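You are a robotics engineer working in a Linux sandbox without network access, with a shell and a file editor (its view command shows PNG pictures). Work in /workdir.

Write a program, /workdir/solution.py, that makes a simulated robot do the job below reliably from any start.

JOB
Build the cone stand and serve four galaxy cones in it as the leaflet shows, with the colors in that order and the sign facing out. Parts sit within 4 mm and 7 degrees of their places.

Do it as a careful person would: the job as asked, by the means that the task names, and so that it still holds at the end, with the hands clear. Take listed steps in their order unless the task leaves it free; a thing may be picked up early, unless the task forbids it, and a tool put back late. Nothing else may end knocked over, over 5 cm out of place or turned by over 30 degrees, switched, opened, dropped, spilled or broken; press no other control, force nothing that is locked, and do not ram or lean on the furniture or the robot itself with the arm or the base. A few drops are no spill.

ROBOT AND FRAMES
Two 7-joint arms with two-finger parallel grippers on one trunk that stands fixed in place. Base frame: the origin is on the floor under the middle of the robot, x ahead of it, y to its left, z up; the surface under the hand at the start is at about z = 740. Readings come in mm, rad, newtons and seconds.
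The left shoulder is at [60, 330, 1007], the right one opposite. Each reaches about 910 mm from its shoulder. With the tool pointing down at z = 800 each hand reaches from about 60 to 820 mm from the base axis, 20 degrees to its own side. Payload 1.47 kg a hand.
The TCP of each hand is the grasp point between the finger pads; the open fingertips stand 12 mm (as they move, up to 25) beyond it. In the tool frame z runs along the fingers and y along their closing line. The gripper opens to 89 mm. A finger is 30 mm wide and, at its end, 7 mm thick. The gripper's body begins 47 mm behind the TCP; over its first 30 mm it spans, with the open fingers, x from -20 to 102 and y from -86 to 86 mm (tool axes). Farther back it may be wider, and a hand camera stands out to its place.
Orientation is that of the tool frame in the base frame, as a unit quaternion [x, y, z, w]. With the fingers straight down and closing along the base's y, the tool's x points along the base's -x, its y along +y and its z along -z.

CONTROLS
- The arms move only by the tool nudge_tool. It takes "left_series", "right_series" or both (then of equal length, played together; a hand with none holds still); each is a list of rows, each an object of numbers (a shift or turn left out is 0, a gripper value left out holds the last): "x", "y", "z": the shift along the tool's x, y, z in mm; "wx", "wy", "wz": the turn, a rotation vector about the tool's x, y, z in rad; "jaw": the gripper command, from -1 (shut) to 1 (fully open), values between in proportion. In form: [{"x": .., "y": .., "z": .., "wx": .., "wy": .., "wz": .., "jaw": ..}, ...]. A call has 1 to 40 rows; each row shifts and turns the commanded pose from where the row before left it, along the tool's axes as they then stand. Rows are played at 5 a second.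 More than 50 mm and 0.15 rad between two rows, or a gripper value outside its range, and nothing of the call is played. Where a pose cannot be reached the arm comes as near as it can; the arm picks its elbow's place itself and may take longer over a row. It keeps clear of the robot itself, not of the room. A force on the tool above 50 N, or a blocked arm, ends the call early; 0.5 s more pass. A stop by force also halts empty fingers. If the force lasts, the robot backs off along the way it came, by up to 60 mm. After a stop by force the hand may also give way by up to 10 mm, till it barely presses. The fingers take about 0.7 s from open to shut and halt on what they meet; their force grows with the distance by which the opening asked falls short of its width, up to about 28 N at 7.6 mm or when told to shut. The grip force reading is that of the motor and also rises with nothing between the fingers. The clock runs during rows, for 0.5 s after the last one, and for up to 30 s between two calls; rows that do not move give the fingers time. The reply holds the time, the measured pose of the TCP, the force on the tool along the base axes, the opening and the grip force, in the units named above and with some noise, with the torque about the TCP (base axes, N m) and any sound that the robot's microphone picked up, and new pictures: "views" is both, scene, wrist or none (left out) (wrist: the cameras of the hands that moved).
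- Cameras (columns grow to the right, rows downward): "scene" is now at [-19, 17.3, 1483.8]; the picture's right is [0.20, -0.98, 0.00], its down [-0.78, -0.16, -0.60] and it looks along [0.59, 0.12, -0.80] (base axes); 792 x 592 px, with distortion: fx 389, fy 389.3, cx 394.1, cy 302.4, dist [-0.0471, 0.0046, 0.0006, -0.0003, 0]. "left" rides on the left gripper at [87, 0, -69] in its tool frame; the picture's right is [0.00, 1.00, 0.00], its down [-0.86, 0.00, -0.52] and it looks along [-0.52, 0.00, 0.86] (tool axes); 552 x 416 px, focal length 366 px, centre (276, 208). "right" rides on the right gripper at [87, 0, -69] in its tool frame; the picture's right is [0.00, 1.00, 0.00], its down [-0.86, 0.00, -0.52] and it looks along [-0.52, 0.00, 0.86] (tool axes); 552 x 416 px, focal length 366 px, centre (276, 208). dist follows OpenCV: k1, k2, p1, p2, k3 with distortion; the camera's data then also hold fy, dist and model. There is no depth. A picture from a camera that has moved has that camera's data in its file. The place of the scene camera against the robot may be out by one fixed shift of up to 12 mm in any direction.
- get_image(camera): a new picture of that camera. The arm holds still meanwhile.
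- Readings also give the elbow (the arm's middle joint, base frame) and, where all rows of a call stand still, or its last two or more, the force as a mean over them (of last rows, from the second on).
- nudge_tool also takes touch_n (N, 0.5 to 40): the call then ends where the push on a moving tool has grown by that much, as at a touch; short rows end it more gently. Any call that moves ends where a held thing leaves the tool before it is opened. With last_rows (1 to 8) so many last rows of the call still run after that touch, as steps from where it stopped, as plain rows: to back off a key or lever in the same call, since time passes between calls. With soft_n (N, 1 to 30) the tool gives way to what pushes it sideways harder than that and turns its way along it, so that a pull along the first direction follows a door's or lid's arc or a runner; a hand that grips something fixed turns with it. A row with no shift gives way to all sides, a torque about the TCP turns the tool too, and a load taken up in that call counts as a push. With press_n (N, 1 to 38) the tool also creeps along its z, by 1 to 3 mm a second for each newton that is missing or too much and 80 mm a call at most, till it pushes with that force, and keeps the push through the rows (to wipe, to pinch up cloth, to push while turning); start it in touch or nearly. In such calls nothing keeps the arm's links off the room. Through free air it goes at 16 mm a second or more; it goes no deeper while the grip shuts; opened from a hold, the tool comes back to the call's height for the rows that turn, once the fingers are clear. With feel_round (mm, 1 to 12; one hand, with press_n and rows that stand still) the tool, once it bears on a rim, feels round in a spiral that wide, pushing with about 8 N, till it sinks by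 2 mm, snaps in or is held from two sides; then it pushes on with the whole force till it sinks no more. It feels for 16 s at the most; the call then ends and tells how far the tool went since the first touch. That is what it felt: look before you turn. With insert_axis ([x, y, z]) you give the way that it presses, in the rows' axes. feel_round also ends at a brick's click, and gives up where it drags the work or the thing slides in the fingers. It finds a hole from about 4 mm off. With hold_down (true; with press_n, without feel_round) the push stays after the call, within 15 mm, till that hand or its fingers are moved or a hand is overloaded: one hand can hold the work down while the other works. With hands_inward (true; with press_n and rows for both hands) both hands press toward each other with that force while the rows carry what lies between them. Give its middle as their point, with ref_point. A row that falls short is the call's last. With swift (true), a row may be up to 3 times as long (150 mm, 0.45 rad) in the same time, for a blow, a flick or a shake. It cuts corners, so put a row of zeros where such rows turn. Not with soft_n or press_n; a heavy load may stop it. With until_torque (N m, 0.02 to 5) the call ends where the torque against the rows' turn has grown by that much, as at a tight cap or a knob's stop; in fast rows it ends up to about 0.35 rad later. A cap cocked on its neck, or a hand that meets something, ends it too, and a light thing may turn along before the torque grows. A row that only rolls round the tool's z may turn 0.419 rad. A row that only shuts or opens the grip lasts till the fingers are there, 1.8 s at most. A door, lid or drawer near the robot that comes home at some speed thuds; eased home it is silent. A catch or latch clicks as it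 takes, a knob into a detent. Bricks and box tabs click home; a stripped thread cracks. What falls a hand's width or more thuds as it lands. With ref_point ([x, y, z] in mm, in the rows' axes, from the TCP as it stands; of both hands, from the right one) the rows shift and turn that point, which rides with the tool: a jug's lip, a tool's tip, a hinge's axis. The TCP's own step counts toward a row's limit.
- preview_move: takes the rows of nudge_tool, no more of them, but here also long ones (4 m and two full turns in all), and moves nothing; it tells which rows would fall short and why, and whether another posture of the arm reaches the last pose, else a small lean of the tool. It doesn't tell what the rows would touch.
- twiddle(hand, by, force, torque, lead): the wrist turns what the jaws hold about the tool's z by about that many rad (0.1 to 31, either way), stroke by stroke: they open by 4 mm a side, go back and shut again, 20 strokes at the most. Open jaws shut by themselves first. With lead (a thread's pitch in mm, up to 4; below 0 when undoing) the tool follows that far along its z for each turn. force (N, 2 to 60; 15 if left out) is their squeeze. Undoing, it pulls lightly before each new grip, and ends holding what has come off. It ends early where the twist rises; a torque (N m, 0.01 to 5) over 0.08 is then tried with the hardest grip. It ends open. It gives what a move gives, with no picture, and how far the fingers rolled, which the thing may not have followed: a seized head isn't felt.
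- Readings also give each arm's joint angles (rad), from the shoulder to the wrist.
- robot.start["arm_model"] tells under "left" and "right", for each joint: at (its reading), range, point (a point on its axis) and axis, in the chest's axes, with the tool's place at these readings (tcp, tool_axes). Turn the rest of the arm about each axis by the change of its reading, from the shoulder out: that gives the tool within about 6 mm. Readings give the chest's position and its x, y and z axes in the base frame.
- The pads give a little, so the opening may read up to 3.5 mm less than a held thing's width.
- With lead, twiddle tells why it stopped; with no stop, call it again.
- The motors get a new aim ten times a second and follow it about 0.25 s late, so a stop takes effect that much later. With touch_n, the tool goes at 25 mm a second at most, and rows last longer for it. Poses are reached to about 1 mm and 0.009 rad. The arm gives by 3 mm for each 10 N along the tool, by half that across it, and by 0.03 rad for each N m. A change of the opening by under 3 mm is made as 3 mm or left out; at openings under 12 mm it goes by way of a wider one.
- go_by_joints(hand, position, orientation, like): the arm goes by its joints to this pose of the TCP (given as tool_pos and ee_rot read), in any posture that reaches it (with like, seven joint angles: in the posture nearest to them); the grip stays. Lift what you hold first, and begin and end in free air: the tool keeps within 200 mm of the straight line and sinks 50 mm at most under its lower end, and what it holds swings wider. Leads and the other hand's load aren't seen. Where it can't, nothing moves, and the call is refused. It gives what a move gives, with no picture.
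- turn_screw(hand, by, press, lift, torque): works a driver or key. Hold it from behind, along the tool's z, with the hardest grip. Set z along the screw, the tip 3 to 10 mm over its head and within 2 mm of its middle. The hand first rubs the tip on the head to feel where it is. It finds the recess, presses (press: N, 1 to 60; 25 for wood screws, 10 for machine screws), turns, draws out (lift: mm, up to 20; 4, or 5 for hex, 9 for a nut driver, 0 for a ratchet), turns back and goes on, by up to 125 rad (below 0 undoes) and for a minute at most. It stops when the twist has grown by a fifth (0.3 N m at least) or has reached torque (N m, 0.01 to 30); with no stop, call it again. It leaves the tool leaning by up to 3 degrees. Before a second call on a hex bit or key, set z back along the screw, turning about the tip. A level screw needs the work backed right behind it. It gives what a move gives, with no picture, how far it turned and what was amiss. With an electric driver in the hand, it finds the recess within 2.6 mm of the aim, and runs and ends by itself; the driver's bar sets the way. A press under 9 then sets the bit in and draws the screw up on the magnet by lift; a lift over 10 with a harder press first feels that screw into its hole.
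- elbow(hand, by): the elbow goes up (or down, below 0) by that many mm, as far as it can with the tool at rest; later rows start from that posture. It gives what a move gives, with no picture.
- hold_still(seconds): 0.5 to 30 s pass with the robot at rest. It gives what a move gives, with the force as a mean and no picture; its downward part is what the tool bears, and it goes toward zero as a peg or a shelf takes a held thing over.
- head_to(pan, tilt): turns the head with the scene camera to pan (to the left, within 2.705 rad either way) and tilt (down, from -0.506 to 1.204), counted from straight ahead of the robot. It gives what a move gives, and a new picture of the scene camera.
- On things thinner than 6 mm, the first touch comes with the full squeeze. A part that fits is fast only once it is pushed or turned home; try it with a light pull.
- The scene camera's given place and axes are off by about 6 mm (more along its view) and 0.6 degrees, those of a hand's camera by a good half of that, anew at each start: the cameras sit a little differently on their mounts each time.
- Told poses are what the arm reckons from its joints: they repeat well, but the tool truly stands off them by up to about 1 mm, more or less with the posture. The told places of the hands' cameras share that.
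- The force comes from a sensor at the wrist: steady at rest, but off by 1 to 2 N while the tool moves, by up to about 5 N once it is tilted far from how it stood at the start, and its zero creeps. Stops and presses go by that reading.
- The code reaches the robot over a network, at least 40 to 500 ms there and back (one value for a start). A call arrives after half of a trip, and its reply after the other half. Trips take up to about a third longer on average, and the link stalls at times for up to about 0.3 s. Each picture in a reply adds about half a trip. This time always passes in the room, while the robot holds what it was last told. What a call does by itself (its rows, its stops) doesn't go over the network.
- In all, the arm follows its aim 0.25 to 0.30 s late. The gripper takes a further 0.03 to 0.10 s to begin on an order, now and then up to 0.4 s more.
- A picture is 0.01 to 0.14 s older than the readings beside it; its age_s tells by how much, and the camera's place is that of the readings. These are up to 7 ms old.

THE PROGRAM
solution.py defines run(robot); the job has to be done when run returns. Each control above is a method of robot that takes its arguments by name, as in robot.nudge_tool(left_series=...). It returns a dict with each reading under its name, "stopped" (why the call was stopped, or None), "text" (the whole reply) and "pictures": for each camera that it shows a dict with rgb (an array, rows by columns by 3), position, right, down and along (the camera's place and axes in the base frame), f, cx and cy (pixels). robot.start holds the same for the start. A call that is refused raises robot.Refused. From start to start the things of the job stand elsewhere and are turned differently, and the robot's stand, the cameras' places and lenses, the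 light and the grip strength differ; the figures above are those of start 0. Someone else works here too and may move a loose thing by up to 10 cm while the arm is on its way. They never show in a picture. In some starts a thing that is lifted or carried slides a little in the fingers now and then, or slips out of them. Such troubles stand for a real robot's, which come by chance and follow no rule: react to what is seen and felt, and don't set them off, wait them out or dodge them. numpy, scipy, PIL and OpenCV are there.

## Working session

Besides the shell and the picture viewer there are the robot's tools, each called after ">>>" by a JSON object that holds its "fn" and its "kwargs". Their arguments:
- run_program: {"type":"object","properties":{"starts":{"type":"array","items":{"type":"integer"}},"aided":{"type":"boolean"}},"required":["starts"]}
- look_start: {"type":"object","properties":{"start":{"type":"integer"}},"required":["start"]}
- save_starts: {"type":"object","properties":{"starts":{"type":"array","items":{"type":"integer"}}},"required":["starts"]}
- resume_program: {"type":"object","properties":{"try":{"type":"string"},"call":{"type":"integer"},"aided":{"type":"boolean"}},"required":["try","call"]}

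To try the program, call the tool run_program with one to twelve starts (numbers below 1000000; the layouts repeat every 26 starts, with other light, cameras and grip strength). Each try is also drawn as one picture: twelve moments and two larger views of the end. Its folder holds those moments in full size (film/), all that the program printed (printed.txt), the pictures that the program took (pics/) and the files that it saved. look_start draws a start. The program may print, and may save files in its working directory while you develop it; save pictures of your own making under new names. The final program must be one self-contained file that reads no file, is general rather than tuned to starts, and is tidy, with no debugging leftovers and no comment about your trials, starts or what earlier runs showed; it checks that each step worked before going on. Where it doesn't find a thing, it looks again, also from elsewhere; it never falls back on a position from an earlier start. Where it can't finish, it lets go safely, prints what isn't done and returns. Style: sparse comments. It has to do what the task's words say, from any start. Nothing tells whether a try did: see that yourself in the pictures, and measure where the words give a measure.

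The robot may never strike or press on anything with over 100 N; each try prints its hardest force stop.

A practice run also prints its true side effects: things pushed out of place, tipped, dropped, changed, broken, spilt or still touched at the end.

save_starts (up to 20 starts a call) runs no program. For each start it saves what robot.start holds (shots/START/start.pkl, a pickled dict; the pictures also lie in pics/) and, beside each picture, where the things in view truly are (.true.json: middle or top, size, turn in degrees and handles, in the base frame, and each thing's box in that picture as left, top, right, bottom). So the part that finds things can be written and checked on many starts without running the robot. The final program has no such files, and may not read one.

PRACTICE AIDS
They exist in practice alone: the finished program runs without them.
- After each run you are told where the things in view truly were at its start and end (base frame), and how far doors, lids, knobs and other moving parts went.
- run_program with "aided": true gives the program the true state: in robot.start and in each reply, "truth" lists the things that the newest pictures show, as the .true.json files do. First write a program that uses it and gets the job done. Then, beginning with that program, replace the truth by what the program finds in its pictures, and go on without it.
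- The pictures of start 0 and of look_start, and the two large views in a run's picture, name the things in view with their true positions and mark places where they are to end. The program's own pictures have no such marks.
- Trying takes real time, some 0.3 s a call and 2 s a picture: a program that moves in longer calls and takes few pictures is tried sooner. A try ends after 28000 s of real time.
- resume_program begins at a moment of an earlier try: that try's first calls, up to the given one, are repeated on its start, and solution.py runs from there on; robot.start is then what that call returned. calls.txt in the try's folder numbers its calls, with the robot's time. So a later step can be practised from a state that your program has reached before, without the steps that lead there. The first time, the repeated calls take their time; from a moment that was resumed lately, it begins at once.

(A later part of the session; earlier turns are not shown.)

```bash
cd /workdir/dev; cat src/d_*.py src/e_*.py
```

```text
# ---------------------------------------------------------------- searching pictures

def resting(kind):
    """The ways in which a thing can rest, as poses over the origin."""
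    def spun(T, step, span=360):
        return turn("z", np.arange(0, span, step)) @ T

    level = shift(z=TABLE)
    return level @ np.concatenate({
        "base": lambda: [spun(shift(z=9), 5, 180)],
        "rail": lambda: [spun(shift(z=22), 4, 180)],
        "topping board": lambda: [spun(shift(20, -40), 5, 180)],
        "leaflet": lambda: [turn("z", np.arange(-30, 31, 3)) @ shift(-6)],
        "cone": lambda: [spun(shift(z=14) @ turn("y", 78.3), 15)],
        "pillar": lambda: [shift(z=np.array([42, 51])), spun(shift(z=12) @ turn("y", 90), 15, 180)],
        "ball": lambda: [shift(z=np.array([23, 31]))],
        "wafer": lambda: [spun(shift(z=z) @ turn("y", 90), 10, 180) for z in (7, 23)],
        "sign": lambda: [spun(shift(z=5) @ turn("x", -90), 10, 180)],
    }[kind]())


def surround(model, T, view):
    """Pixel places just outside the outline at each pose, with their weights."""
    if model.beside is not None:
        return view.project_poses(T, model.beside), 1 / len(model.beside)
    hull, ways = view.project_poses(T, model.hull), np.exp(2j * np.pi * np.arange(12) / 12).astype(np.complex64)
    outermost = np.stack([(hull * way.conj()).real.argmax(1) for way in ways], 1)
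    corners = np.take_along_axis(hull, outermost, 1) + ways * (5 * view.f[0] / distance(T, view.T) + 1)[:, None]
    sides = np.roll(corners, -1, 1) - corners
    lengths = np.tile(np.abs(sides), 3)
    return np.concatenate([corners + sides * t for t in (0.15, 0.5, 0.85)], 1), lengths / lengths.sum(1)[:, None]


def likeness(model, T, views, masks):
    """For each pose, how far the views show the thing's material inside its outline and none just outside."""
    sums = np.zeros((2, len(T), 2))
    for view, mask in zip(views, masks):
        votes = np.dstack([mask * np.clip(2 * view.cue(model.cue), -1, 1), mask])
        shown = np.flatnonzero(np.abs(view.project(T[:, :3, 3]) - view.centre).max(1) < 300 + model.radius)
        for part in np.split(shown, range(2000, len(shown), 2000)) if len(shown) else ():
            inside = view.project_poses(T[part], model.core), 1 / len(model.core)
            for i, (at, weight) in enumerate([inside, surround(model, T[part], view)]):
                seen = cv2.remap(votes, at.real.astype(np.float32), at.imag.astype(np.float32), cv2.INTER_NEAREST)
                sums[i, part] += np.stack([(seen[..., k] * weight).sum(1) for k in (0, 1)], 1)
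    return [0.6, -0.4] @ (sums[..., 0] / (sums[..., 1] + 0.2))


def striping(T, views, masks):
    """For each pose of a wafer, how plainly its winding stripe shows, from 0 to 1."""
    along = np.arange(-33, 33.1, 1.5)
    wave, plain, shown = np.exp(2j * np.pi * along / 12.4), 0, 0
    for view, mask in zip(views, masks):
        at = view.project_poses(T, np.outer(along, UP))
        light, free = [cv2.remap(np.ascontiguousarray(image), at.real.astype(np.float32), at.imag.astype(np.float32),
                                 cv2.INTER_LINEAR) for image in (view.tints[..., 2], mask)]
        swing = np.abs((light - light.mean(1)[:, None]) @ wave) * np.sqrt(2) / len(along)
        seen = (free.min(1) > 0.5) & (np.abs(at[:, -1] - at[:, 0]) > 30)
        plain, shown = plain + seen * swing ** 2 / (light.var(1) + 0.004), shown + seen
    return plain / (shown + 0.1)


def table_top(views):
    """Places on the table, 5 mm apart: those within the bounds of what has its colour."""
    xs, ys = np.arange(150, 1050, 5), np.arange(-560, 800, 5)
    spots, votes = grid(xs, ys, [0]), 0
    for view in views:
        uv = view.project(spots + TABLE * UP)
        alike = (np.abs(view.pick(view.tints, uv)) < [0.07, 0.12, 0.6]).all(1)
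        votes = votes + view.pick(view.free, uv) * (2 * alike - 1)
    top = cv2.morphologyEx(np.uint8(votes > 0).reshape(len(xs), -1), cv2.MORPH_OPEN, np.ones((7, 7)))
    areas = cv2.findContours(top, cv2.RETR_EXTERNAL, cv2.CHAIN_APPROX_SIMPLE)[0]
    j, i, width, depth = cv2.boundingRect(max(areas, key=cv2.contourArea))
    return grid(xs[i + 4:i + depth - 4], ys[j + 4:j + width - 4], [0])


def search(kind, views, ignored, count, spots):
    """The likeliest poses of a kind of thing at some places on the table, best first."""
    ways, model = resting(kind), MODELS[kind]
    masks = [view.without(ignored) for view in views]
    spots = spots[(spots % (5 if model.radius < 70 else 10) == 0).all(1)]
    poses = []
    for level in np.unique(ways[:, 2, 3].round()):
        uvs = [view.project(spots + [0, 0, level]) for view in views]
        seen = [view.pick(mask, uv) for view, mask, uv in zip(views, masks, uvs)]
        votes = sum(w * (view.pick(view.cue("stripes" if kind == "wafer" else model.cue), uv) > 0)
                    for view, w, uv in zip(views, seen, uvs))
        seeds = spots[votes > 0.3 * sum(seen)]
        poses.append((pose(p=seeds)[:, None] @ ways[ways[:, 2, 3].round() == level]).reshape(-1, 4, 4))
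    poses = np.concatenate(poses)
    if kind == "wafer":
        scores = np.concatenate([striping(part, views, masks)
                                 for part in np.split(poses, range(9000, len(poses), 9000))]) if len(poses) else []
    else:
        scores = likeness(model, poses, views, masks)
    found = []
    while len(found) < count and len(poses) and scores.max() > 0.2:
        found.append(Thing(kind, poses[scores.argmax()]))
        ends = np.array([[model.radius, 0, 0], [0, 0, model.radius]])[int(kind not in FLAT)]
        apart = np.linalg.norm((poses - found[-1].T)[:, :3] @ np.array([[*ends, 1], [*-ends, 1]]).T, axis=1).max(1)
        poses, scores = poses[apart > 0.45 * model.radius], scores[apart > 0.45 * model.radius]
    return found


def spread_of(thing, slack):
    """How far a fit may move a resting thing along and about its own axes."""
    if thing.kind in FIXTURES:
        return np.r_[slack, slack, 0.01, 0.01, 0.01, slack / 3]
    upward = np.abs(thing.T[2, :3]) > 0.7
    lean = {"ball": 14, "cone": 5, "wafer": 4 if upward[2] else 12, "sign": 3}.get(thing.kind, 1.5) * min(slack / 3, 1)
    turns = np.where(upward, slack / 2 if thing.kind in FLAT else 2 * slack, lean)
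    return np.r_[np.where(upward, min(slack, 5), slack), turns[:2], turns[2] if thing.kind in FLAT else 1e-3]


def tints_on(thing, points, views, others, cue=None):
    """What the views show at those of some points of a thing that aren't hidden: tints, or a cue's values."""
    points, seen = carry(thing.T, points), []
    for view in views:
        uv = view.project(points)
        shown = view.pick(view.free, uv) > 0
        if shown.any():
            shown[shown] = ~view.hidden(points[shown], others)
        seen.append(view.pick(view.cue(cue) if cue else view.tints, uv)[shown])
    return np.concatenate(seen)


def rate(guess, views, others, slack=6.0, riders=(), reaches=(10, 6, 4, 3, 2)):
    """Fits a guess. Returns the thing and a score from 0 to 1 for its edges and colour, or None if too little shows."""
    thing, share, count = fit(guess, views, spread_of(guess, slack), others, reaches, riders)
    if count < 40:
        return guess, None
    if thing.model.cue != "any":
        inside = tints_on(thing, thing.model.core, views, others, thing.model.cue) > 0
        share *= min(1, (inside.sum() + 1) / (0.7 * len(inside) + 1))
    if thing.kind == "wafer" and abs(thing.axis[2]) < 0.7:
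        share *= min(1, 3 * striping(thing.T[None], views, [view.free for view in views])[0])
    return thing, share


def score_of(rated):
    return rated[1] or 0.0


def name_colours(tints):
    """Gives each tint the name of a ball's colour, none twice. Also returns how far off they are in all."""
    misses = np.linalg.norm(np.array(tints)[:, None, :2] - list(COLOURS.values()), axis=2)
    rows, columns = linear_sum_assignment(misses)
    return [list(COLOURS)[column] for column in columns], misses[rows, columns].sum()


# ---------------------------------------------------------------- the arms

class Linkage:
    """One arm's kinematics."""

    STRETCH, WRIST_BACK, WRIST_SIDE = 647.5, 247.0, 76.0

    def __init__(self, start, side):
        model, chest = start["arm_model"][side], pose(np.transpose(start["chest axes"]), start["chest position"])
        self.zero, self.low, self.high = np.array(model["at"]), *(np.array(model["range"]).T + [[0.06], [-0.06]])
        self.low[3], self.low[5], self.high[5], self.high[6] = 0.5, -0.9, 2.3, 2.6
        self.points, self.axes = carry(chest, model["point"]), unit(model["axis"]) @ chest[:3, :3].T
        self.tool = chest @ pose(Rotation.from_matrix(np.transpose(model["tool_axes"])).as_matrix(), model["tcp"])
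        self.cross = np.array([np.cross(np.eye(3), axis) for axis in self.axes])
        self.shoulder, self.failed_grips = np.r_[self.points[0, :2], self.points[1, 2]], []
        self.other_arm = Box((-200, 160), sorted(np.sign(self.shoulder[1]) * np.array([-200, -700])), (0, 1400))

    def doubts(self, T):
        """A cost for poses like those in which a grip has failed."""
        return sum(5 * np.exp(-(np.linalg.norm((T - failed) * [50, 50, 50, 1], axis=(-2, -1)) / 25) ** 2)
                   for failed in self.failed_grips)

    def forward(self, q):
        """The tool's poses, and a point on and the direction of each joint's axis."""
        d = (np.atleast_2d(q) - self.zero)[:, :, None, None]
        turns = np.eye(3) + np.sin(d) * self.cross + (1 - np.cos(d)) * (self.cross @ self.cross)
        R, t, points, axes = np.tile(np.eye(3), (len(d), 1, 1)), 0, [], []
        for j in range(7):
            points.append(R @ self.points[j] + t)
            axes.append(R @ self.axes[j])
            R = R @ turns[:, j]
            t = points[-1] - R @ self.points[j]
        return pose(R, t) @ self.tool, np.stack(points, 1), np.stack(axes, 1)

    def spare(self, T):
        """How much farther the arm could stretch at these poses."""
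        z = T[..., :3, 2]
        d = T[..., :3, 3] - self.WRIST_BACK * z - self.shoulder
        along = (d * z).sum(-1)
        return self.STRETCH - np.hypot(along, np.linalg.norm(d - along[..., None] * z, axis=-1) - self.WRIST_SIDE)

    def solve(self, T, seed=None):
        """Joint angles for the poses with the elbow up, and whether they reach them."""
        T = T.reshape(-1, 4, 4)
        if seed is None:
            q = np.tile([0, 0.3, 0, 1.4, 0, 1.2, 0], (len(T), 1))
            q[:, 0] = np.radians(heading(T[:, :3, 3] - self.WRIST_BACK * T[:, :3, 2] - self.shoulder))
            q[:, 0] *= np.sign(self.axes[0, 2])
        else:
            q = np.array(np.broadcast_to(seed, (len(T), 7)))
        for i in range(24):
            now, points, axes = self.forward(q)
            if i == 0:
                x = T[:, :3, 0]
                q[:, 6] += np.arctan2((np.cross(now[:, :3, 0], x) * axes[:, 6]).sum(1), (now[:, :3, 0] * x).sum(1))
                continue
            spin = Rotation.from_matrix(T[:, :3, :3] @ np.swapaxes(now[:, :3, :3], 1, 2)).as_rotvec()
            miss = np.c_[T[:, :3, 3] - now[:, :3, 3], 250 * spin]
            size = np.linalg.norm(miss, axis=1)
            Jt = np.concatenate([np.cross(axes, now[:, None, :3, 3] - points), 250 * axes], 2)
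            J = np.swapaxes(Jt, 1, 2)
            ease = -q * [0, 0, 0.3, 0, 0.05, 0, 0] * (i < 15)
            wanted = miss * np.minimum(1, 120 / (size[:, None] + 1e-9)) - (J @ ease[..., None])[..., 0]
            damping = np.eye(6) * (20 + 15 * size[:, None, None])
            q = q + ease + (Jt @ np.linalg.solve(J @ Jt + damping, wanted[..., None]))[..., 0]
            q[:, :6] = np.clip(q[:, :6], self.low[:6], self.high[:6])
        q[:, 6] = (q[:, 6] + np.pi) % (2 * np.pi) - np.pi
        return q, (size < 1.0) & (np.abs(q[:, 6]) < self.high[6])

    def balls(self, q):
        """Centres and radii of balls that fill the arm from the gripper to the elbow."""
        T, points, axes = self.forward(q)
        tool, z, hinge = T[:, :3, 3], T[:, :3, 2], axes[:, 5]
        neck = tool - self.WRIST_BACK * z
        wrist = points[:, 5] - hinge * ((points[:, 5] - neck) * hinge).sum(1)[:, None]
        elbow = points[:, 3] - axes[:, 3] * ((points[:, 3] - points[:, 2]) * axes[:, 3]).sum(1)[:, None]
        forearm = axes[:, 4] * np.sign((axes[:, 4] * (elbow - wrist)).sum(1))[:, None]
        balls = ([(tool - back * z, 41) for back in (175, 215, 255)] + [((neck + wrist) / 2, 43)]
                 + [(wrist + side * hinge, 43) for side in (-28, 28)] + [(wrist + 50 * forearm + 22 * hinge, 48)]
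                 + [(wrist + along * forearm, 52) for along in range(100, 301, 50)] + [(elbow, 70)])
        return np.stack([centre for centre, _ in balls], 1), np.array([radius for _, radius in balls])

    def room(self, q, things):
        centres, radii = self.balls(q)
        return (np.minimum(clearance(centres, things, 90.0), self.other_arm.gap(centres)) - radii).min(1)


def between(A, B, step=10.0, degrees=5.0):
    """Poses along the straight way from A to B, without A."""
    d = Rotation.from_matrix(A[:3, :3].T @ B[:3, :3]).as_rotvec()
    count = int(max(1, np.ceil(distance(A, B) / step), np.ceil(np.degrees(np.linalg.norm(d)) / degrees)))
    t = np.arange(1, count + 1)[:, None] / count
    return pose(A[:3, :3] @ Rotation.from_rotvec(d * t).as_matrix(), A[:3, 3] + (B - A)[:3, 3] * t)


class Arm(Linkage):
    def __init__(self, robot, side, readings):
        super().__init__(robot.start, side)
        self.robot, self.side, self.readings = robot, side, readings
        self.mount, self.asked, self.load, self.load_view = np.eye(4), OPEN, None, None

    def read(self, name):
        return np.array(self.readings[f"{self.side}_{name}"], float)

    @property
    def T(self):
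        return pose(Rotation.from_quat(self.read("ee_rot")).as_matrix(), self.read("tool_pos"))

    @property
    def q(self):
        return self.read("joint angles")

    @property
    def gap(self):
        return float(self.read("finger_gap"))

    def call(self, control, **arguments):
        """Runs a control and returns why it was stopped, if it was."""
        try:
            reply = getattr(self.robot, control)(**arguments)
        except self.robot.Refused as refusal:
            raise Trouble(f"{control} was refused: {refusal}")
        self.readings.update(reply)
        if self.load and self.gap < self.asked + 0.8:
            lost, self.load = self.load, None
            raise Trouble(f"the {lost} is no longer in the {self.side} hand")
        return reply["stopped"]

    def play(self, rows, **options):
        for i in range(0, len(rows), 40):
            stopped = self.call("nudge_tool", **{f"{self.side}_series": rows[i:i + 40]}, **options)
            if stopped:
                return stopped

    def follow(self, poses, **options):
        steps = [untwist(inverse(a) @ b) for a, b in zip([self.T, *poses], poses)]
        return self.play([dict(zip(("x", "y", "z", "wx", "wy", "wz"), step.tolist())) for step in steps], **options)

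    def slide(self, T, step=10.0, **options):
        return self.follow(between(self.T, T, step, min(step / 2, 7)), **options)

    def reach(self, T, step=10.0, rough=False, **options):
        """A straight move that ends within a fraction of a millimetre, unless it may be rough."""
        for _ in range(1 if rough else 3):
            if distance(self.T, T) < 0.35 and np.linalg.norm(untwist(inverse(self.T) @ T)[3:]) < 0.005:
                break
            stopped = self.slide(T, step, **options)
            if stopped and distance(self.T, T) < 2:
                break
            if stopped:
                raise Trouble(f"the {self.side} hand was stopped: {stopped}")
        if distance(self.T, T) > (8 if rough else 2.5):
            raise Trouble(f"the {self.side} hand fell short by {distance(self.T, T):.0f} mm")

    @property
    def carried(self):
        """The load at its place in the room."""
        return self.load.at(self.T @ self.load.T)

    def open_to(self, gap):
        self.asked = gap
        self.play([{"jaw": float(np.clip(2 * gap / OPEN - 1, -1, 1))}, {}, {}])

    def nip(self, width, pinch):
        """Closes on something fragile with a short stroke, to an opening that is less than its width by the pinch."""
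        for _ in range(2):
            self.open_to(width + 1.8)
            self.open_to(width - pinch)
            if self.gap - self.asked > 0.4 * pinch:
                break
            width = self.gap + 0.5

    def look(self):
        self.call("hold_still", seconds=0.5)
        return View(self.robot.get_image(camera=self.side)["pictures"][self.side], self.mount, self.side, self.gap)

    def path_room(self, q, things, gap, load):
        """The room round the hand, the arm and the load at each of these postures."""
        T = self.forward(q)[0]
        room = np.minimum(hand_room(T, gap, things), self.room(q, things) + 10)
        if load is not None:
            room = np.minimum(room, clearance(carry(T @ load.T, load.model.shell), things).min(1))
        return room

    def raised(self, q, level, pull, gap, load):
        """The posture with the tool turned as in q, but with hand and load above a level and nearer to the shoulder."""
        T = self.forward(q)[0][0]
        points = hand_skin(gap) if load is None else np.vstack([hand_skin(gap), carry(load.T, load.model.shell)])
        rise, inward = max(0, level - carry(T, points)[:, 2].min()), unit((self.shoulder - T[:3, 3]) * [1, 1, 0])
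        for extra in range(0, 200, 10):
            high = moved(T, UP * rise + inward * (pull + extra))
            if self.spare(high) > min(self.spare(T), 15) - 1:
                break
        return self.solve(high, q)[0][0]

    def route(self, start, goal, things, gap, load):
        """Postures along a clear way from one posture to another, or None."""
        for level, pull in [(855, 0), (900, 0), (900, 70), (970, 0), (970, 90), (1040, 0), (1040, 120), (0, 0)]:
            corners = [start, *[self.raised(q, level, pull, gap, load) for q in (start, goal)], goal]
            path = np.vstack([start] + [np.linspace(a, b, 2 + int(np.abs(b - a) @ [30, 30, 24, 24, 12, 12, 6]))[1:]
                                        for a, b in zip(corners, corners[1:])])
            room, T = self.path_room(path, things, gap, load), self.forward(path)[0]
            needed = np.minimum(room[0] + distance(T, T[0]) / 10, room[-1] + distance(T, T[-1]) / 10) - 2
            if (room >= np.minimum(needed, 14)).all():
                return path
        return None

    def travel(self, choices, things):
        """Takes the hand to the first of some poses to which there is a clear way."""
        for T in np.reshape(choices, (-1, 4, 4)):
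            goal, reached = self.solve(T)
            path = self.route(self.q, goal[0], things, self.gap, self.load) if reached[0] else None
            if path is not None:
                break
        else:
            raise NoWay(f"there is no clear way for the {self.side} hand")
        poses = self.forward(path)[0]
        poses, rows = [*(poses @ inverse(poses[0]) @ self.T)[1:-1], T], [self.T]
        for here, after in zip(poses, [*poses[1:], None]):
            if after is None or len(between(rows[-1], after, 36, 7.5)) > 1:
                rows.extend(between(rows[-1], here, 36, 7.5))
        stopped = self.follow(rows[1:])
        if stopped:
            raise Trouble(f"the {self.side} hand was stopped: {stopped}")
        sag = self.balls(goal)[0][0, -1, 2] - self.balls(self.q)[0][0, -1, 2]
        if sag > 25:
            self.call("elbow", hand=self.side, by=float(sag))
        if distance(self.T, T) > 3:
            self.reach(T)

    def swing(self, T):
        """Goes by the joints to a pose high above the table, in the usual posture."""
        self.call("go_by_joints", hand=self.side, position=T[:3, 3].tolist(), like=self.solve(T)[0][0].tolist(),
                  orientation=Rotation.from_matrix(T[:3, :3]).as_quat().tolist())
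```

```bash
cd /workdir/dev; cat src/f_*.py src/g_*.py
```

```text
# ---------------------------------------------------------------- grips

LEAST_PLAY, HOVER = 6.0, 24.0
LOOKS = (100.0, 45.0)
# By how much the fingers pinch the things that the full squeeze would break.
PINCH = {"cone": 4.2, "wafer": 2.5}
# How far a part goes into its seat.
DEPTH = {"sign": 10, "pillar": 9, "rail": 9, "cone": 86, "ball": 9, "wafer": 26}


def pinches(contacts, pitches, depths, best_pitch, offsets=(0,), sides=(np.eye(4),), skews=(0,)):
    """Poses of the fingertips in a thing's frame, with their costs. The fingers come down its z axis, pitched about
    their closing line, and pass a contact (x, z, cost) by a depth."""
    slants = [(turn("x", skew) @ turn("y", -pitch) @ turn("x", 180), abs(pitch - best_pitch) / 30 + abs(skew) / 11)
              for skew in skews for pitch in pitches]
    return [(side @ shift(x, 0, z) @ slant @ shift(offset, 0, depth),
             cost + extra + (depths[0] - depth) / 5 + abs(offset) / 8) for side, (x, z, cost), (slant, extra), depth, offset
            in itertools.product(sides, contacts, slants, depths, offsets)]


class Grips:
    """The ways to hold a kind of thing: the tool's pose in the thing's frame, the width held and a cost. Slight grips
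    serve only to bring a thing nearer. spins are the turns that leave the thing as it is, and play is how much wider
    the fingers open to take it."""

    def __init__(self, kind, play, spin, firm, slight=()):
        thing, rows = Thing(kind, np.eye(4)), []
        skin = np.vstack([solid.skin(1.5) for solid in thing.model.solids])
        for i, (tip, cost) in enumerate([*firm, *slight]):
            x, y, z = carry(inverse(tip), skin).T
            held = np.flatnonzero((np.abs(x) < 15) & (np.abs(z + 20) < 18.5))
            if len(held) < 3:
                continue
            ends = held[[y[held].argmin(), y[held].argmax()]]
            width = np.ptp(y[ends])
            T = tip @ shift(0, y[ends].mean(), -fingertip(width))
            if i >= len(firm) and kind not in FLAT:
                # Pads that end short of the thickest place may squeeze the thing out.
                cost += (180 - angle(*skin[ends, :2])) / 4
            if cost < 32 and thing.gap(carry(T, hand_skin(width + 5))).min() > 0:
                rows.append((T, width, cost, i < len(firm)))
        self.T, self.width, self.cost, self.firm = map(np.array, zip(*rows))
        self.play, self.spins = play, turn("z", np.arange(0, 360, spin))


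GRIPS = {
    "sign": Grips("sign", 36, 360, pinches([(0, 15, 0), (-26, 15, 1), (26, 15, 1)], range(-60, 61, 15), (21, 15, 9), 0,
                                           sides=turn("z", [0, 180]))),
    "pillar": Grips("pillar", 20, 10, pinches([(0, 27, 0)], range(-60, 91, 15), (21, 16, 11, 6), 0)),
    "rail": Grips("rail", 16, 180, pinches([(0, 0, 0)], range(-30, 31, 15), (9, 2), 0)),
    "cone": Grips("cone", 14, 5, pinches([(0, 53, 0)], range(-135, 136, 15), (16, 11, 6), 0),
                  pinches([(0, z, 4) for z in range(54, -22, -15)], [*range(-150, -59, 10), *range(60, 151, 10)],
                          (5, 2, -1, -4), 0, (0, -9, 9), skews=(0, -11, 11))),
    "ball": Grips("ball", 16, 5, pinches([(0, -11, 0)], range(-60, 61, 10), (7,), 20, (0, 9)),
                  pinches([(0, -8, 3)], range(35, 61, 5), (4, 1, -2), 20, (0, 6, 11))),
    "wafer": Grips("wafer", 18, 10, pinches([(0, 25, 0)], range(-60, 91, 15), (20, 15, 10, 4), 0)),
    "cone board": Grips("cone board", 20, 360, pinches([(0, 65, 0), (-74, 65, 1), (74, 65, 1)], (-20, 0, 20), (11,), 0,
                                                       sides=turn("z", [0, 180]))),
}


def takings(part):
    """The turns under which a grip can be taken, with their costs: rods have two ends, and the sign tips in its
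    holder."""
    spins = GRIPS[part.kind].spins
    if part.kind in TWO_ENDED:
        spins = np.concatenate([spins, turn("x", 180) @ spins])
    if part.kind == "sign":
        leans = np.arange(-18, 19, 2)
        return shift(z=-22) @ turn("x", leans) @ shift(z=22), np.abs(leans) / 2
    return spins, np.zeros(len(spins))


def laid(kind):
    """The poses in which a thing may be let go over the origin, with their costs. A cone tips over from its tip."""
    tilts = {"cone": [(78.3, 0), (62, 15), (45, 30)], "pillar": [(0, 0), (90, 0)], "wafer": [(90, 0), (0, 15)]}
    ways = [(turn("z", azimuth) @ turn("y", tilt), cost) for tilt, cost in tilts.get(kind, [(0, 0)])
            for azimuth in range(0, 360, 45 if tilt or kind in FLAT else 360)]
    return [(moved(T, UP * (TABLE - carry(T, MODELS[kind].skin)[:, 2].min())), cost) for T, cost in ways]


def strain(arm, T):
    """A cost for stretching the arm to each pose."""
    spare = arm.spare(T)
    return np.where((spare > 0) & (T[..., 2, 2] < 0.1), 6 / (2 + np.abs(spare) / 4), np.inf)


def cramp(room):
    """A cost for having so little room round the hand."""
    return np.where(room > 0.7, np.maximum(10 - room, 0) ** 2 / 14, np.inf)


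def over_table(poses, gaps):
    """How far the hand stays above the table, for rows of poses with one opening to a row."""
    corners = np.swapaxes(hand_skin(gaps)[:, HAND_CORNERS], 1, 2)
    return (poses[..., 2, :3] @ corners - SKIN_MARGIN[HAND_CORNERS]).min(-1) + poses[..., 2, 3] - TABLE


def awkwardness(arm, poses, widths, play, things, rise=0.0):
    """A cost for having the hand at each pose, coming or going along its fingers, and holding its width at that
    rise above it. Infinite where that can't be done."""
    widths = np.broadcast_to(widths, len(poses))
    cost = np.maximum(strain(arm, poses), strain(arm, moved(poses, UP * rise)))
    room = np.where(cost < np.inf, np.minimum(over_table(poses[:, None], widths + play)[:, 0], 10), 0)
    checks = [(play, back, 0) for back in (0, 20, *LOOKS)] + [(0, 0, up) for up in (0, *np.arange(rise, 10, -35))]
    for wider, back, up in checks:
        live = room > 0.7
        if live.any():
            at = moved(poses[live], UP * up) @ shift(z=-back)
            room[live] = np.minimum(room[live], hand_room(at, widths[live] + wider, things, 10))
    cost += cramp(room)
    T = poses[cost < np.inf]
    if len(T):
        q, reached = arm.solve(np.concatenate([T, T @ shift(z=-LOOKS[0]), moved(T, UP * max(rise, 20))]))
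        links = np.where(reached, arm.room(q, things), 0).reshape(3, -1).min(0)
        ease = np.maximum(15 - links, 0) / 5 + 0.12 * (q[:len(T), [2, 4, 6]] ** 2).sum(1)
        cost[cost < np.inf] += np.where(links > 0, ease, np.inf)
    return cost


def putting(arm, kind, goal, hold, width, things, rise):
    """The tool's poses that put a held thing at a goal, best first, and their costs."""
    spins = GRIPS[kind].spins
    poses = goal @ spins[::1 + len(spins) // 37] @ hold
    cost = awkwardness(arm, poses, width, 8, things, rise)
    order = np.argsort(cost)[:np.sum(cost < np.inf)]
    return poses[order], cost[order]


def way_out(arm, T, part, width, things):
    """Two poses that take a gripped part from where it rests up into free air, or None."""
    upright = abs(part.axis[2]) > 0.94
    if upright:
        firsts = [part.axis * np.sign(part.axis[2]) * (DEPTH[part.kind] + 6)]
    else:
        firsts = [UP * 12] + [d for length in (15, 30, 50) for d in ring(length, 4, 12)]
    inward = unit((arm.shoulder - T[:3, 3]) * [1, 1, 0])
    points = carry(part.T, part.model.shell)
    least = np.minimum(clearance(points, things), 3) - 1.2
    for first, second in itertools.product(firsts, (UP * 50, UP * 50 + inward * 15, UP * 45 + inward * 40)):
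        offsets = np.vstack([np.linspace(0 * first, first, 8)[1:], np.linspace(first, first + second, 14)[1:]])
        poses = moved(T, offsets)
        if (arm.spare(poses).min() > -1 and (clearance(points + offsets[7 * upright:, None], things) > least).all()
                and hand_room(poses, width, things).min() > 0.3):
            return poses[[6, -1]]
    return None


Taking = collections.namedtuple("Taking", "cost arm part hold width spin")


def best_taking(arms, part, things, seat=None, limit=np.inf):
    """A good way to take a part and, if a seat is given, to put it there. None if there is none below the limit."""
    grips, (spins, fuss), best = GRIPS[part.kind], takings(part), None
    usable = grips.firm | (seat is None)
    holds, widths = grips.T[usable], grips.width[usable]
    poses = part.T @ spins @ holds[:, None]
    low = cramp(np.vstack([over_table(poses[i:i + 300], widths[i:i + 300] + LEAST_PLAY)
                           for i in range(0, len(poses), 300)]))
    for arm in sorted(arms, key=lambda arm: np.linalg.norm(arm.shoulder - part.p)):
        own = grips.cost[usable, None] + fuss + arm.doubts(poses)
        bounds, seating = own + low + strain(arm, poses), {}
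        order = np.argsort(bounds, axis=None)[:min(np.sum(bounds < np.inf), 12000)]
        for batch in np.split(order, range(150, len(order), 150)):
            grip, spin = np.unravel_index(batch[bounds.flat[batch] < limit - 2.5], bounds.shape)
            if not len(grip):
                break
            cost = own[grip, spin] + awkwardness(arm, poses[grip, spin], widths[grip], LEAST_PLAY, things)
            for _ in range(30):
                i = cost.argmin()
                g, held = grip[i], part.at(part.T @ spins[spin[i]])
                if cost[i] >= limit:
                    break
                if seat is not None and g not in seating:
                    ways = putting(arm, part.kind, seat, holds[g], widths[g], things, DEPTH[part.kind] + HOVER)
                    seating[g] = ways[1].min(initial=np.inf)
                total = cost[i] + seating.get(g, 0)
                if total >= limit:
                    cost[grip == g] = np.inf
                elif way_out(arm, held.T @ holds[g], held, widths[g], things) is not None:
                    best, limit = Taking(total, arm, part, holds[g], widths[g], spins[spin[i]]), total
                cost[i] = np.inf
    return best


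def viewpoints(arm, target, things, reach, count, tilts=(0, 20, 40)):
    """Tool poses from which the camera sees a thing well, as unlike each other as may be."""
    ways = grid(np.arange(0, 360, 45), tilts, np.arange(0, 360, 45))
    cameras = (pose(p=target.p) @ turn("z", ways[:, 0]) @ turn("y", -ways[:, 1]) @ turn("x", 180)
               @ turn("z", ways[:, 2]) @ shift(0, 0.08 * reach, -reach))
    T = cameras @ inverse(CAMERA)
    cost = awkwardness(arm, T, OPEN, 0, things) + ways[:, 1] / 40
    points, others = carry(target.T, target.model.core[:16]), [thing for thing in things if thing is not target]
    good = np.flatnonzero(cost < 4)
    if not len(good):
        return []
    T, eyes = T[good], cameras[good, :3, 3]
    rays = points[:, None] + unit(eyes[:, None] - points)[:, :, None] * np.arange(12, 150, 5.0)[:, None]
    cost, chosen = cost[good] + 8 * (clearance(rays, others, 2.0) < 0).any(2).mean(1), []
    if target.kind == "sign":
        cost -= 8 * np.abs(unit(eyes - target.p) @ target.T[:3, 1])
    for _ in range(count):
        unlike = [np.minimum(angle(T[:, :3, 0], other[:3, 0]) / 35, 2.5) * (target.kind == "base")
                  + np.minimum(angle((other @ CAMERA)[:3, 3] - target.p, eyes - target.p), 35) / 10 for other in chosen]
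        chosen.append(T[(cost - np.min(unlike or [0], 0)).argmin()])
    return chosen
# ---------------------------------------------------------------- the table

def pointing(x, y, z, azimuth=0, tilt=0):
    """The tool pointing down, or tilted outward, with its camera toward the azimuth."""
    return shift(x, y, z) @ turn("z", azimuth) @ turn("y", -tilt) @ turn("x", 180)


def looking_down(x, y, azimuth):
    return shift(x, y, TABLE + 430) @ turn("z", azimuth - 90) @ turn("x", 180) @ inverse(CAMERA)


PARKED = {"left": pointing(260, 640, 1100, 60), "right": pointing(260, -640, 1100, -60)}
SWEEP = {"left": [(380, 540, 15), (580, 660, 15), (800, 620, 10), (800, 430, 0), (620, 400, 0), (640, 170, 0),
                  (380, 250, 0)],
         "right": [(400, -330, 0), (600, -340, 0), (810, -300, 0), (780, -130, 10), (610, -50, 15), (380, -40, 15)]}
SWEEP_SHIFTS = ((0, 0, 0), (-70, -60, 30))
COUNTS = {"leaflet": 1, "base": 1, "rail": 1, "cone board": 1, "topping board": 1, "sign": 1, "wafer": 4, "ball": 4,
          "cone": 4, "pillar": 2}
# Where the parts go on the base, in the leaflet's order.
SEATS = {"sign": [shift(0, SLOT_Y, 25)], "pillar": [shift(x, ROW_Y, 42) for x in PILLAR_X],
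         "rail": [shift(0, ROW_Y, 79)],
         **{kind: [shift(x, ROW_Y, z) for x in CONE_X] for kind, z in [("cone", 56.5), ("ball", 127.5), ("wafer", 162.5)]}}
PLACES = [(kind, slot) for kind in SEATS for slot in range(len(SEATS[kind]))]
# How far a seated part may seem to be off: sideways, in height and in lean. One that isn't home stands much higher.
LEEWAY = {"sign": (5, 3, 7), "rail": (5, 3, 1.1), "wafer": (11, 12, 14)}
STANDS_ON = {"rail": "pillar", "ball": "cone"}
HOLDERS = {"sign": ("topping board", [shift(146, -15, 32) @ turn("z", -90)]),
           "wafer": ("topping board", [shift(x, -48, 43.5) for x in WAFER_X]),
           "pillar": ("topping board", [shift(x, -48, 51) for x in BLOCK_X]),
           "cone": ("cone board", [shift(x, 50, 63) for x in RACK_X])}
FLIP = turn("z", 180)
SURE = 0.5


class Table:
    """What is known of the things on the table, and the looking that keeps it true."""

    def __init__(self, robot):
        readings = dict(robot.start)
        self.robot, self.arms = robot, [Arm(robot, side, readings) for side in HANDS]
        self.things, self.maybe, self.forgotten, self.top, self.order = [], [], [], None, None

    def all(self, *kinds):
        return [thing for thing in self.things if thing.kind in kinds]

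    def the(self, kind):
        return self.all(kind)[0]

    def but(self, *things):
        return [thing for thing in self.things if thing not in things]

    def forget(self, thing):
        self.things.remove(thing)
        self.forgotten.append(thing)

    def missing(self):
        return [kind for kind, count in COUNTS.items() if len(self.all(kind)) < count]

    def seat(self, kind, slot):
        return self.the("base").T @ SEATS[kind][slot]

    def sitter(self, kind, slot, leeway=None):
        """The part that sits on a seat, if one does."""
        seat = self.seat(kind, slot)
        for part in self.all(kind):
            off, lean = part.p - seat[:3, 3], angle(part.axis, seat[:3, 2])
            lean = min(lean, 180 - lean) if kind in TWO_ENDED else lean
            if kind == "sign":
                lean = max(lean, angle(part.T[:3, 0], seat[:3, 0]))
            near = np.less([np.hypot(*off[:2]), abs(off[2]), lean], leeway or LEEWAY.get(kind, (8, 5.5, 12)))
            if near.all() and part.colour in (None, self.order[slot]):
                return part
        return None

    def seated(self):
        """The parts that are in place, with their seats."""
        places = PLACES if self.order and self.all("base") else []
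        return {self.sitter(*place): self.seat(*place) for place in places if self.sitter(*place)}

    def open_seats(self):
        return [(kind, slot) for kind, slot in PLACES if not self.sitter(kind, slot)]

    def covered(self):
        """The seated parts that bear another one, which hides them."""
        seated = self.seated()
        return [part for part in seated if any(
            STANDS_ON.get(other.kind) == part.kind and (other.kind == "rail" or distance(other.T, part.T) < 85)
            for other in seated)]

    def refit(self, thing, views, hiding=()):
        """A known thing as the views show it, and its score."""
        seat = self.seated().get(thing)
        guess, slack = (thing, 3.0) if seat is None else (thing.at(seat), 1.5)
        return rate(guess, views, [*self.but(thing), *hiding], slack, reaches=(14, 9, 6, 4, 3, 2))

    def correct(self, thing, T):
        """Sets a thing's pose. The base takes along what sits on it."""
        for part in self.seated() if thing.kind == "base" else ():
            part.T = T @ inverse(thing.T) @ part.T
        thing.T = T

    def use(self, arm):
        """Takes the other hand out of the way."""
        for other in self.arms:
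            if other is not arm and distance(other.T, PARKED[other.side]) > 20:
                other.travel(PARKED[other.side], self.things)
        return arm

    def look_from(self, arm, poses):
        self.use(arm).open_to(OPEN)
        views = []
        for T in poses:
            with contextlib.suppress(NoWay):
                arm.travel(T, self.things)
                views.append(arm.look())
        return views

    def nearest(self, thing):
        return min(self.arms, key=lambda arm: np.linalg.norm(arm.shoulder - thing.p))

    def look_at(self, target, reach, count):
        """Views of a thing or a place with the hand that is nearer to it."""
        arm = self.nearest(target)
        return self.look_from(arm, viewpoints(arm, target, self.things, reach, count))

    def sweep(self, aside=(0, 0, 0)):
        return [view for arm in self.arms
                for view in self.look_from(arm, [looking_down(*spot) for spot in np.add(SWEEP[arm.side], aside)])]

    def survey(self):
        """Looks the whole table over, and measures each hand camera's place against the base."""
        for arm in self.arms:
            arm.swing(PARKED[arm.side])
        scene = View(self.robot.get_image(camera="scene")["pictures"]["scene"], np.eye(4))
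        views = []
        for aside in SWEEP_SHIFTS:
            views += self.sweep(aside)
            self.top = table_top(views)
            self.things = search("leaflet", [scene] + views, [], 1, self.top[self.top[:, 0] > 600])
            bases = search("base", views, self.things, 1, self.top)
            if self.things and bases:
                break
        else:
            raise Stuck("the leaflet or the base could not be found")
        base = max((rate(guess, views, self.things) for guess in (bases[0], bases[0].at(bases[0].T @ FLIP))), key=score_of)[0]
        self.things.append(base)
        for arm in self.arms[::-1]:
            views += self.look_from(arm, viewpoints(arm, base, self.things, 340, 4, (10, 25, 40)))
            own = [view for view in views if view.side == arm.side]
            arm.mount, base.T = calibrate(base, own)
            for view in own:
                view.remount(arm.mount)
        self.take_stock(views)
        self.read_leaflet(views)

    def read_leaflet(self, views):
        """The order of the colours in the leaflet's view from above, from left to right as seen from the sign."""
        leaflet = self.the("leaflet")
        readings = []
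        for dx, dy in grid(range(-12, 13, 3), range(-9, 10, 3)):
            dots = [tints_on(leaflet, carry(PAGE, ring(6, 1, 8, x + dx, 52 + dy)), views, []) for x in LEAFLET_DOTS]
            if all(len(dot) for dot in dots):
                readings.append(name_colours([np.median(dot, 0) for dot in dots]))
        note("leaflet", *min(readings, key=lambda reading: reading[1]))
        self.order = min(readings, key=lambda reading: reading[1])[0]

    def guesses(self, kind, views):
        """Where a thing of this kind may be: in its holder, on its seat, or wherever the colours suggest."""
        poses = [thing.T for thing in self.forgotten if thing.kind == kind]
        if kind == "cone board":
            under = [frame(UP, rail.T[:3, 0], [*rail.p[:2], TABLE]) for rail in self.all("rail")]
            return [Thing(kind, T) for T in poses + [T @ way @ shift(y=52) for T in under for way in (np.eye(4), FLIP)]]
        holder, places = HOLDERS.get(kind, (None, []))
        poses += [board.T @ place for board in self.all(holder) for place in places]
        poses += [base.T @ seat for base in self.all("base") for seat in SEATS.get(kind, [])]
        masked = {"ball": ["sign"], "cone": ["ball", "cone board", "rail"], "topping board": ["ball"], "leaflet": [],
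                  "base": [], "rail": ["base"], "wafer": ["sign", "cone"]}.get(kind, ["base", "rail", "sign", "wafer", "ball", "cone"])
        lacking = COUNTS[kind] - len(self.all(kind))
        ways = {"base": [np.eye(4), FLIP], "rail": [shift(x) for x in (0, -68, 68)],
                "topping board": [way @ shift(x) for way in (np.eye(4), shift(-20, 40) @ FLIP @ shift(20, -40))
                                  for x in range(-32, 33, 16)]}.get(kind, [np.eye(4)])
        count = 1 if kind in FLAT else 4 + 5 * lacking
        found = search(kind, views, self.all("leaflet", kind, *masked), count, self.top)
        return [Thing(kind, T) for T in poses] + [thing.at(thing.T @ way) for thing in found for way in ways]

    def riders(self, thing):
        """What is fixed to a thing, and helps to tell its pose."""
        if thing.kind == "topping board":
            return [Thing(kind, thing.T @ place) for kind in ("sign", "wafer") for place in HOLDERS[kind][1]
                    if all(distance(part.T, thing.T @ place) < 10 for part in self.all(kind)[:1])]
        return []

    def seek(self, kind, views):
        """Adds the things of a kind that the views show and that aren't known yet."""
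        rated = [rate(guess, views, self.things, riders=self.riders(guess)) for guess in self.guesses(kind, views)]
        for thing, score in sorted(rated, key=score_of, reverse=True):
            inside = carry(thing.T, thing.model.core)
            clash = [other for other in self.all(kind, *SOLID) if np.mean(other.gap(inside) < -1) > 0.15]
            if len(self.all(kind)) < COUNTS[kind] and score and (kind in FLAT or not clash):
                note("seek", thing, score)
                if score > SURE:
                    self.things.append(thing)
                elif score > SURE / 2:
                    self.maybe.append(thing)

    def account(self, views):
        """Brings what is known into line with the views."""
        self.maybe = []
        for thing in self.but(*self.covered()):
            found, score = self.refit(thing, views)
            note("check", thing, found, score)
            if score is not None and score < 0.7 * SURE:
                self.forget(thing)
            elif score_of((found, score)) > SURE:
                self.correct(thing, found.T)
        for kind in self.missing():
            self.seek(kind, views)
        balls = self.all("ball")
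        tints = [np.median(tints_on(ball, ball.model.core, views, self.but(ball)), 0) if ball.colour is None
                 else [*COLOURS[ball.colour], 0] for ball in balls]
        for ball, name in zip(balls, name_colours(tints)[0] if balls else ()):
            ball.colour = name

    def take_stock(self, views):
        """Accounts for every thing. What the views don't show is looked for from near by, and all over the table."""
        def closer():
            return [view for thing in self.maybe[:3] for view in self.look_at(thing, 260, 2)]

        for more in (list, closer, self.sweep, closer, lambda: self.sweep(SWEEP_SHIFTS[1]), closer):
            extra = more()
            if extra or more is list:
                views = views + extra
                self.account(views)
            if not self.missing():
                self.forgotten = []
                return
        raise Stuck(f"a {self.missing()[0]} could not be found")
```

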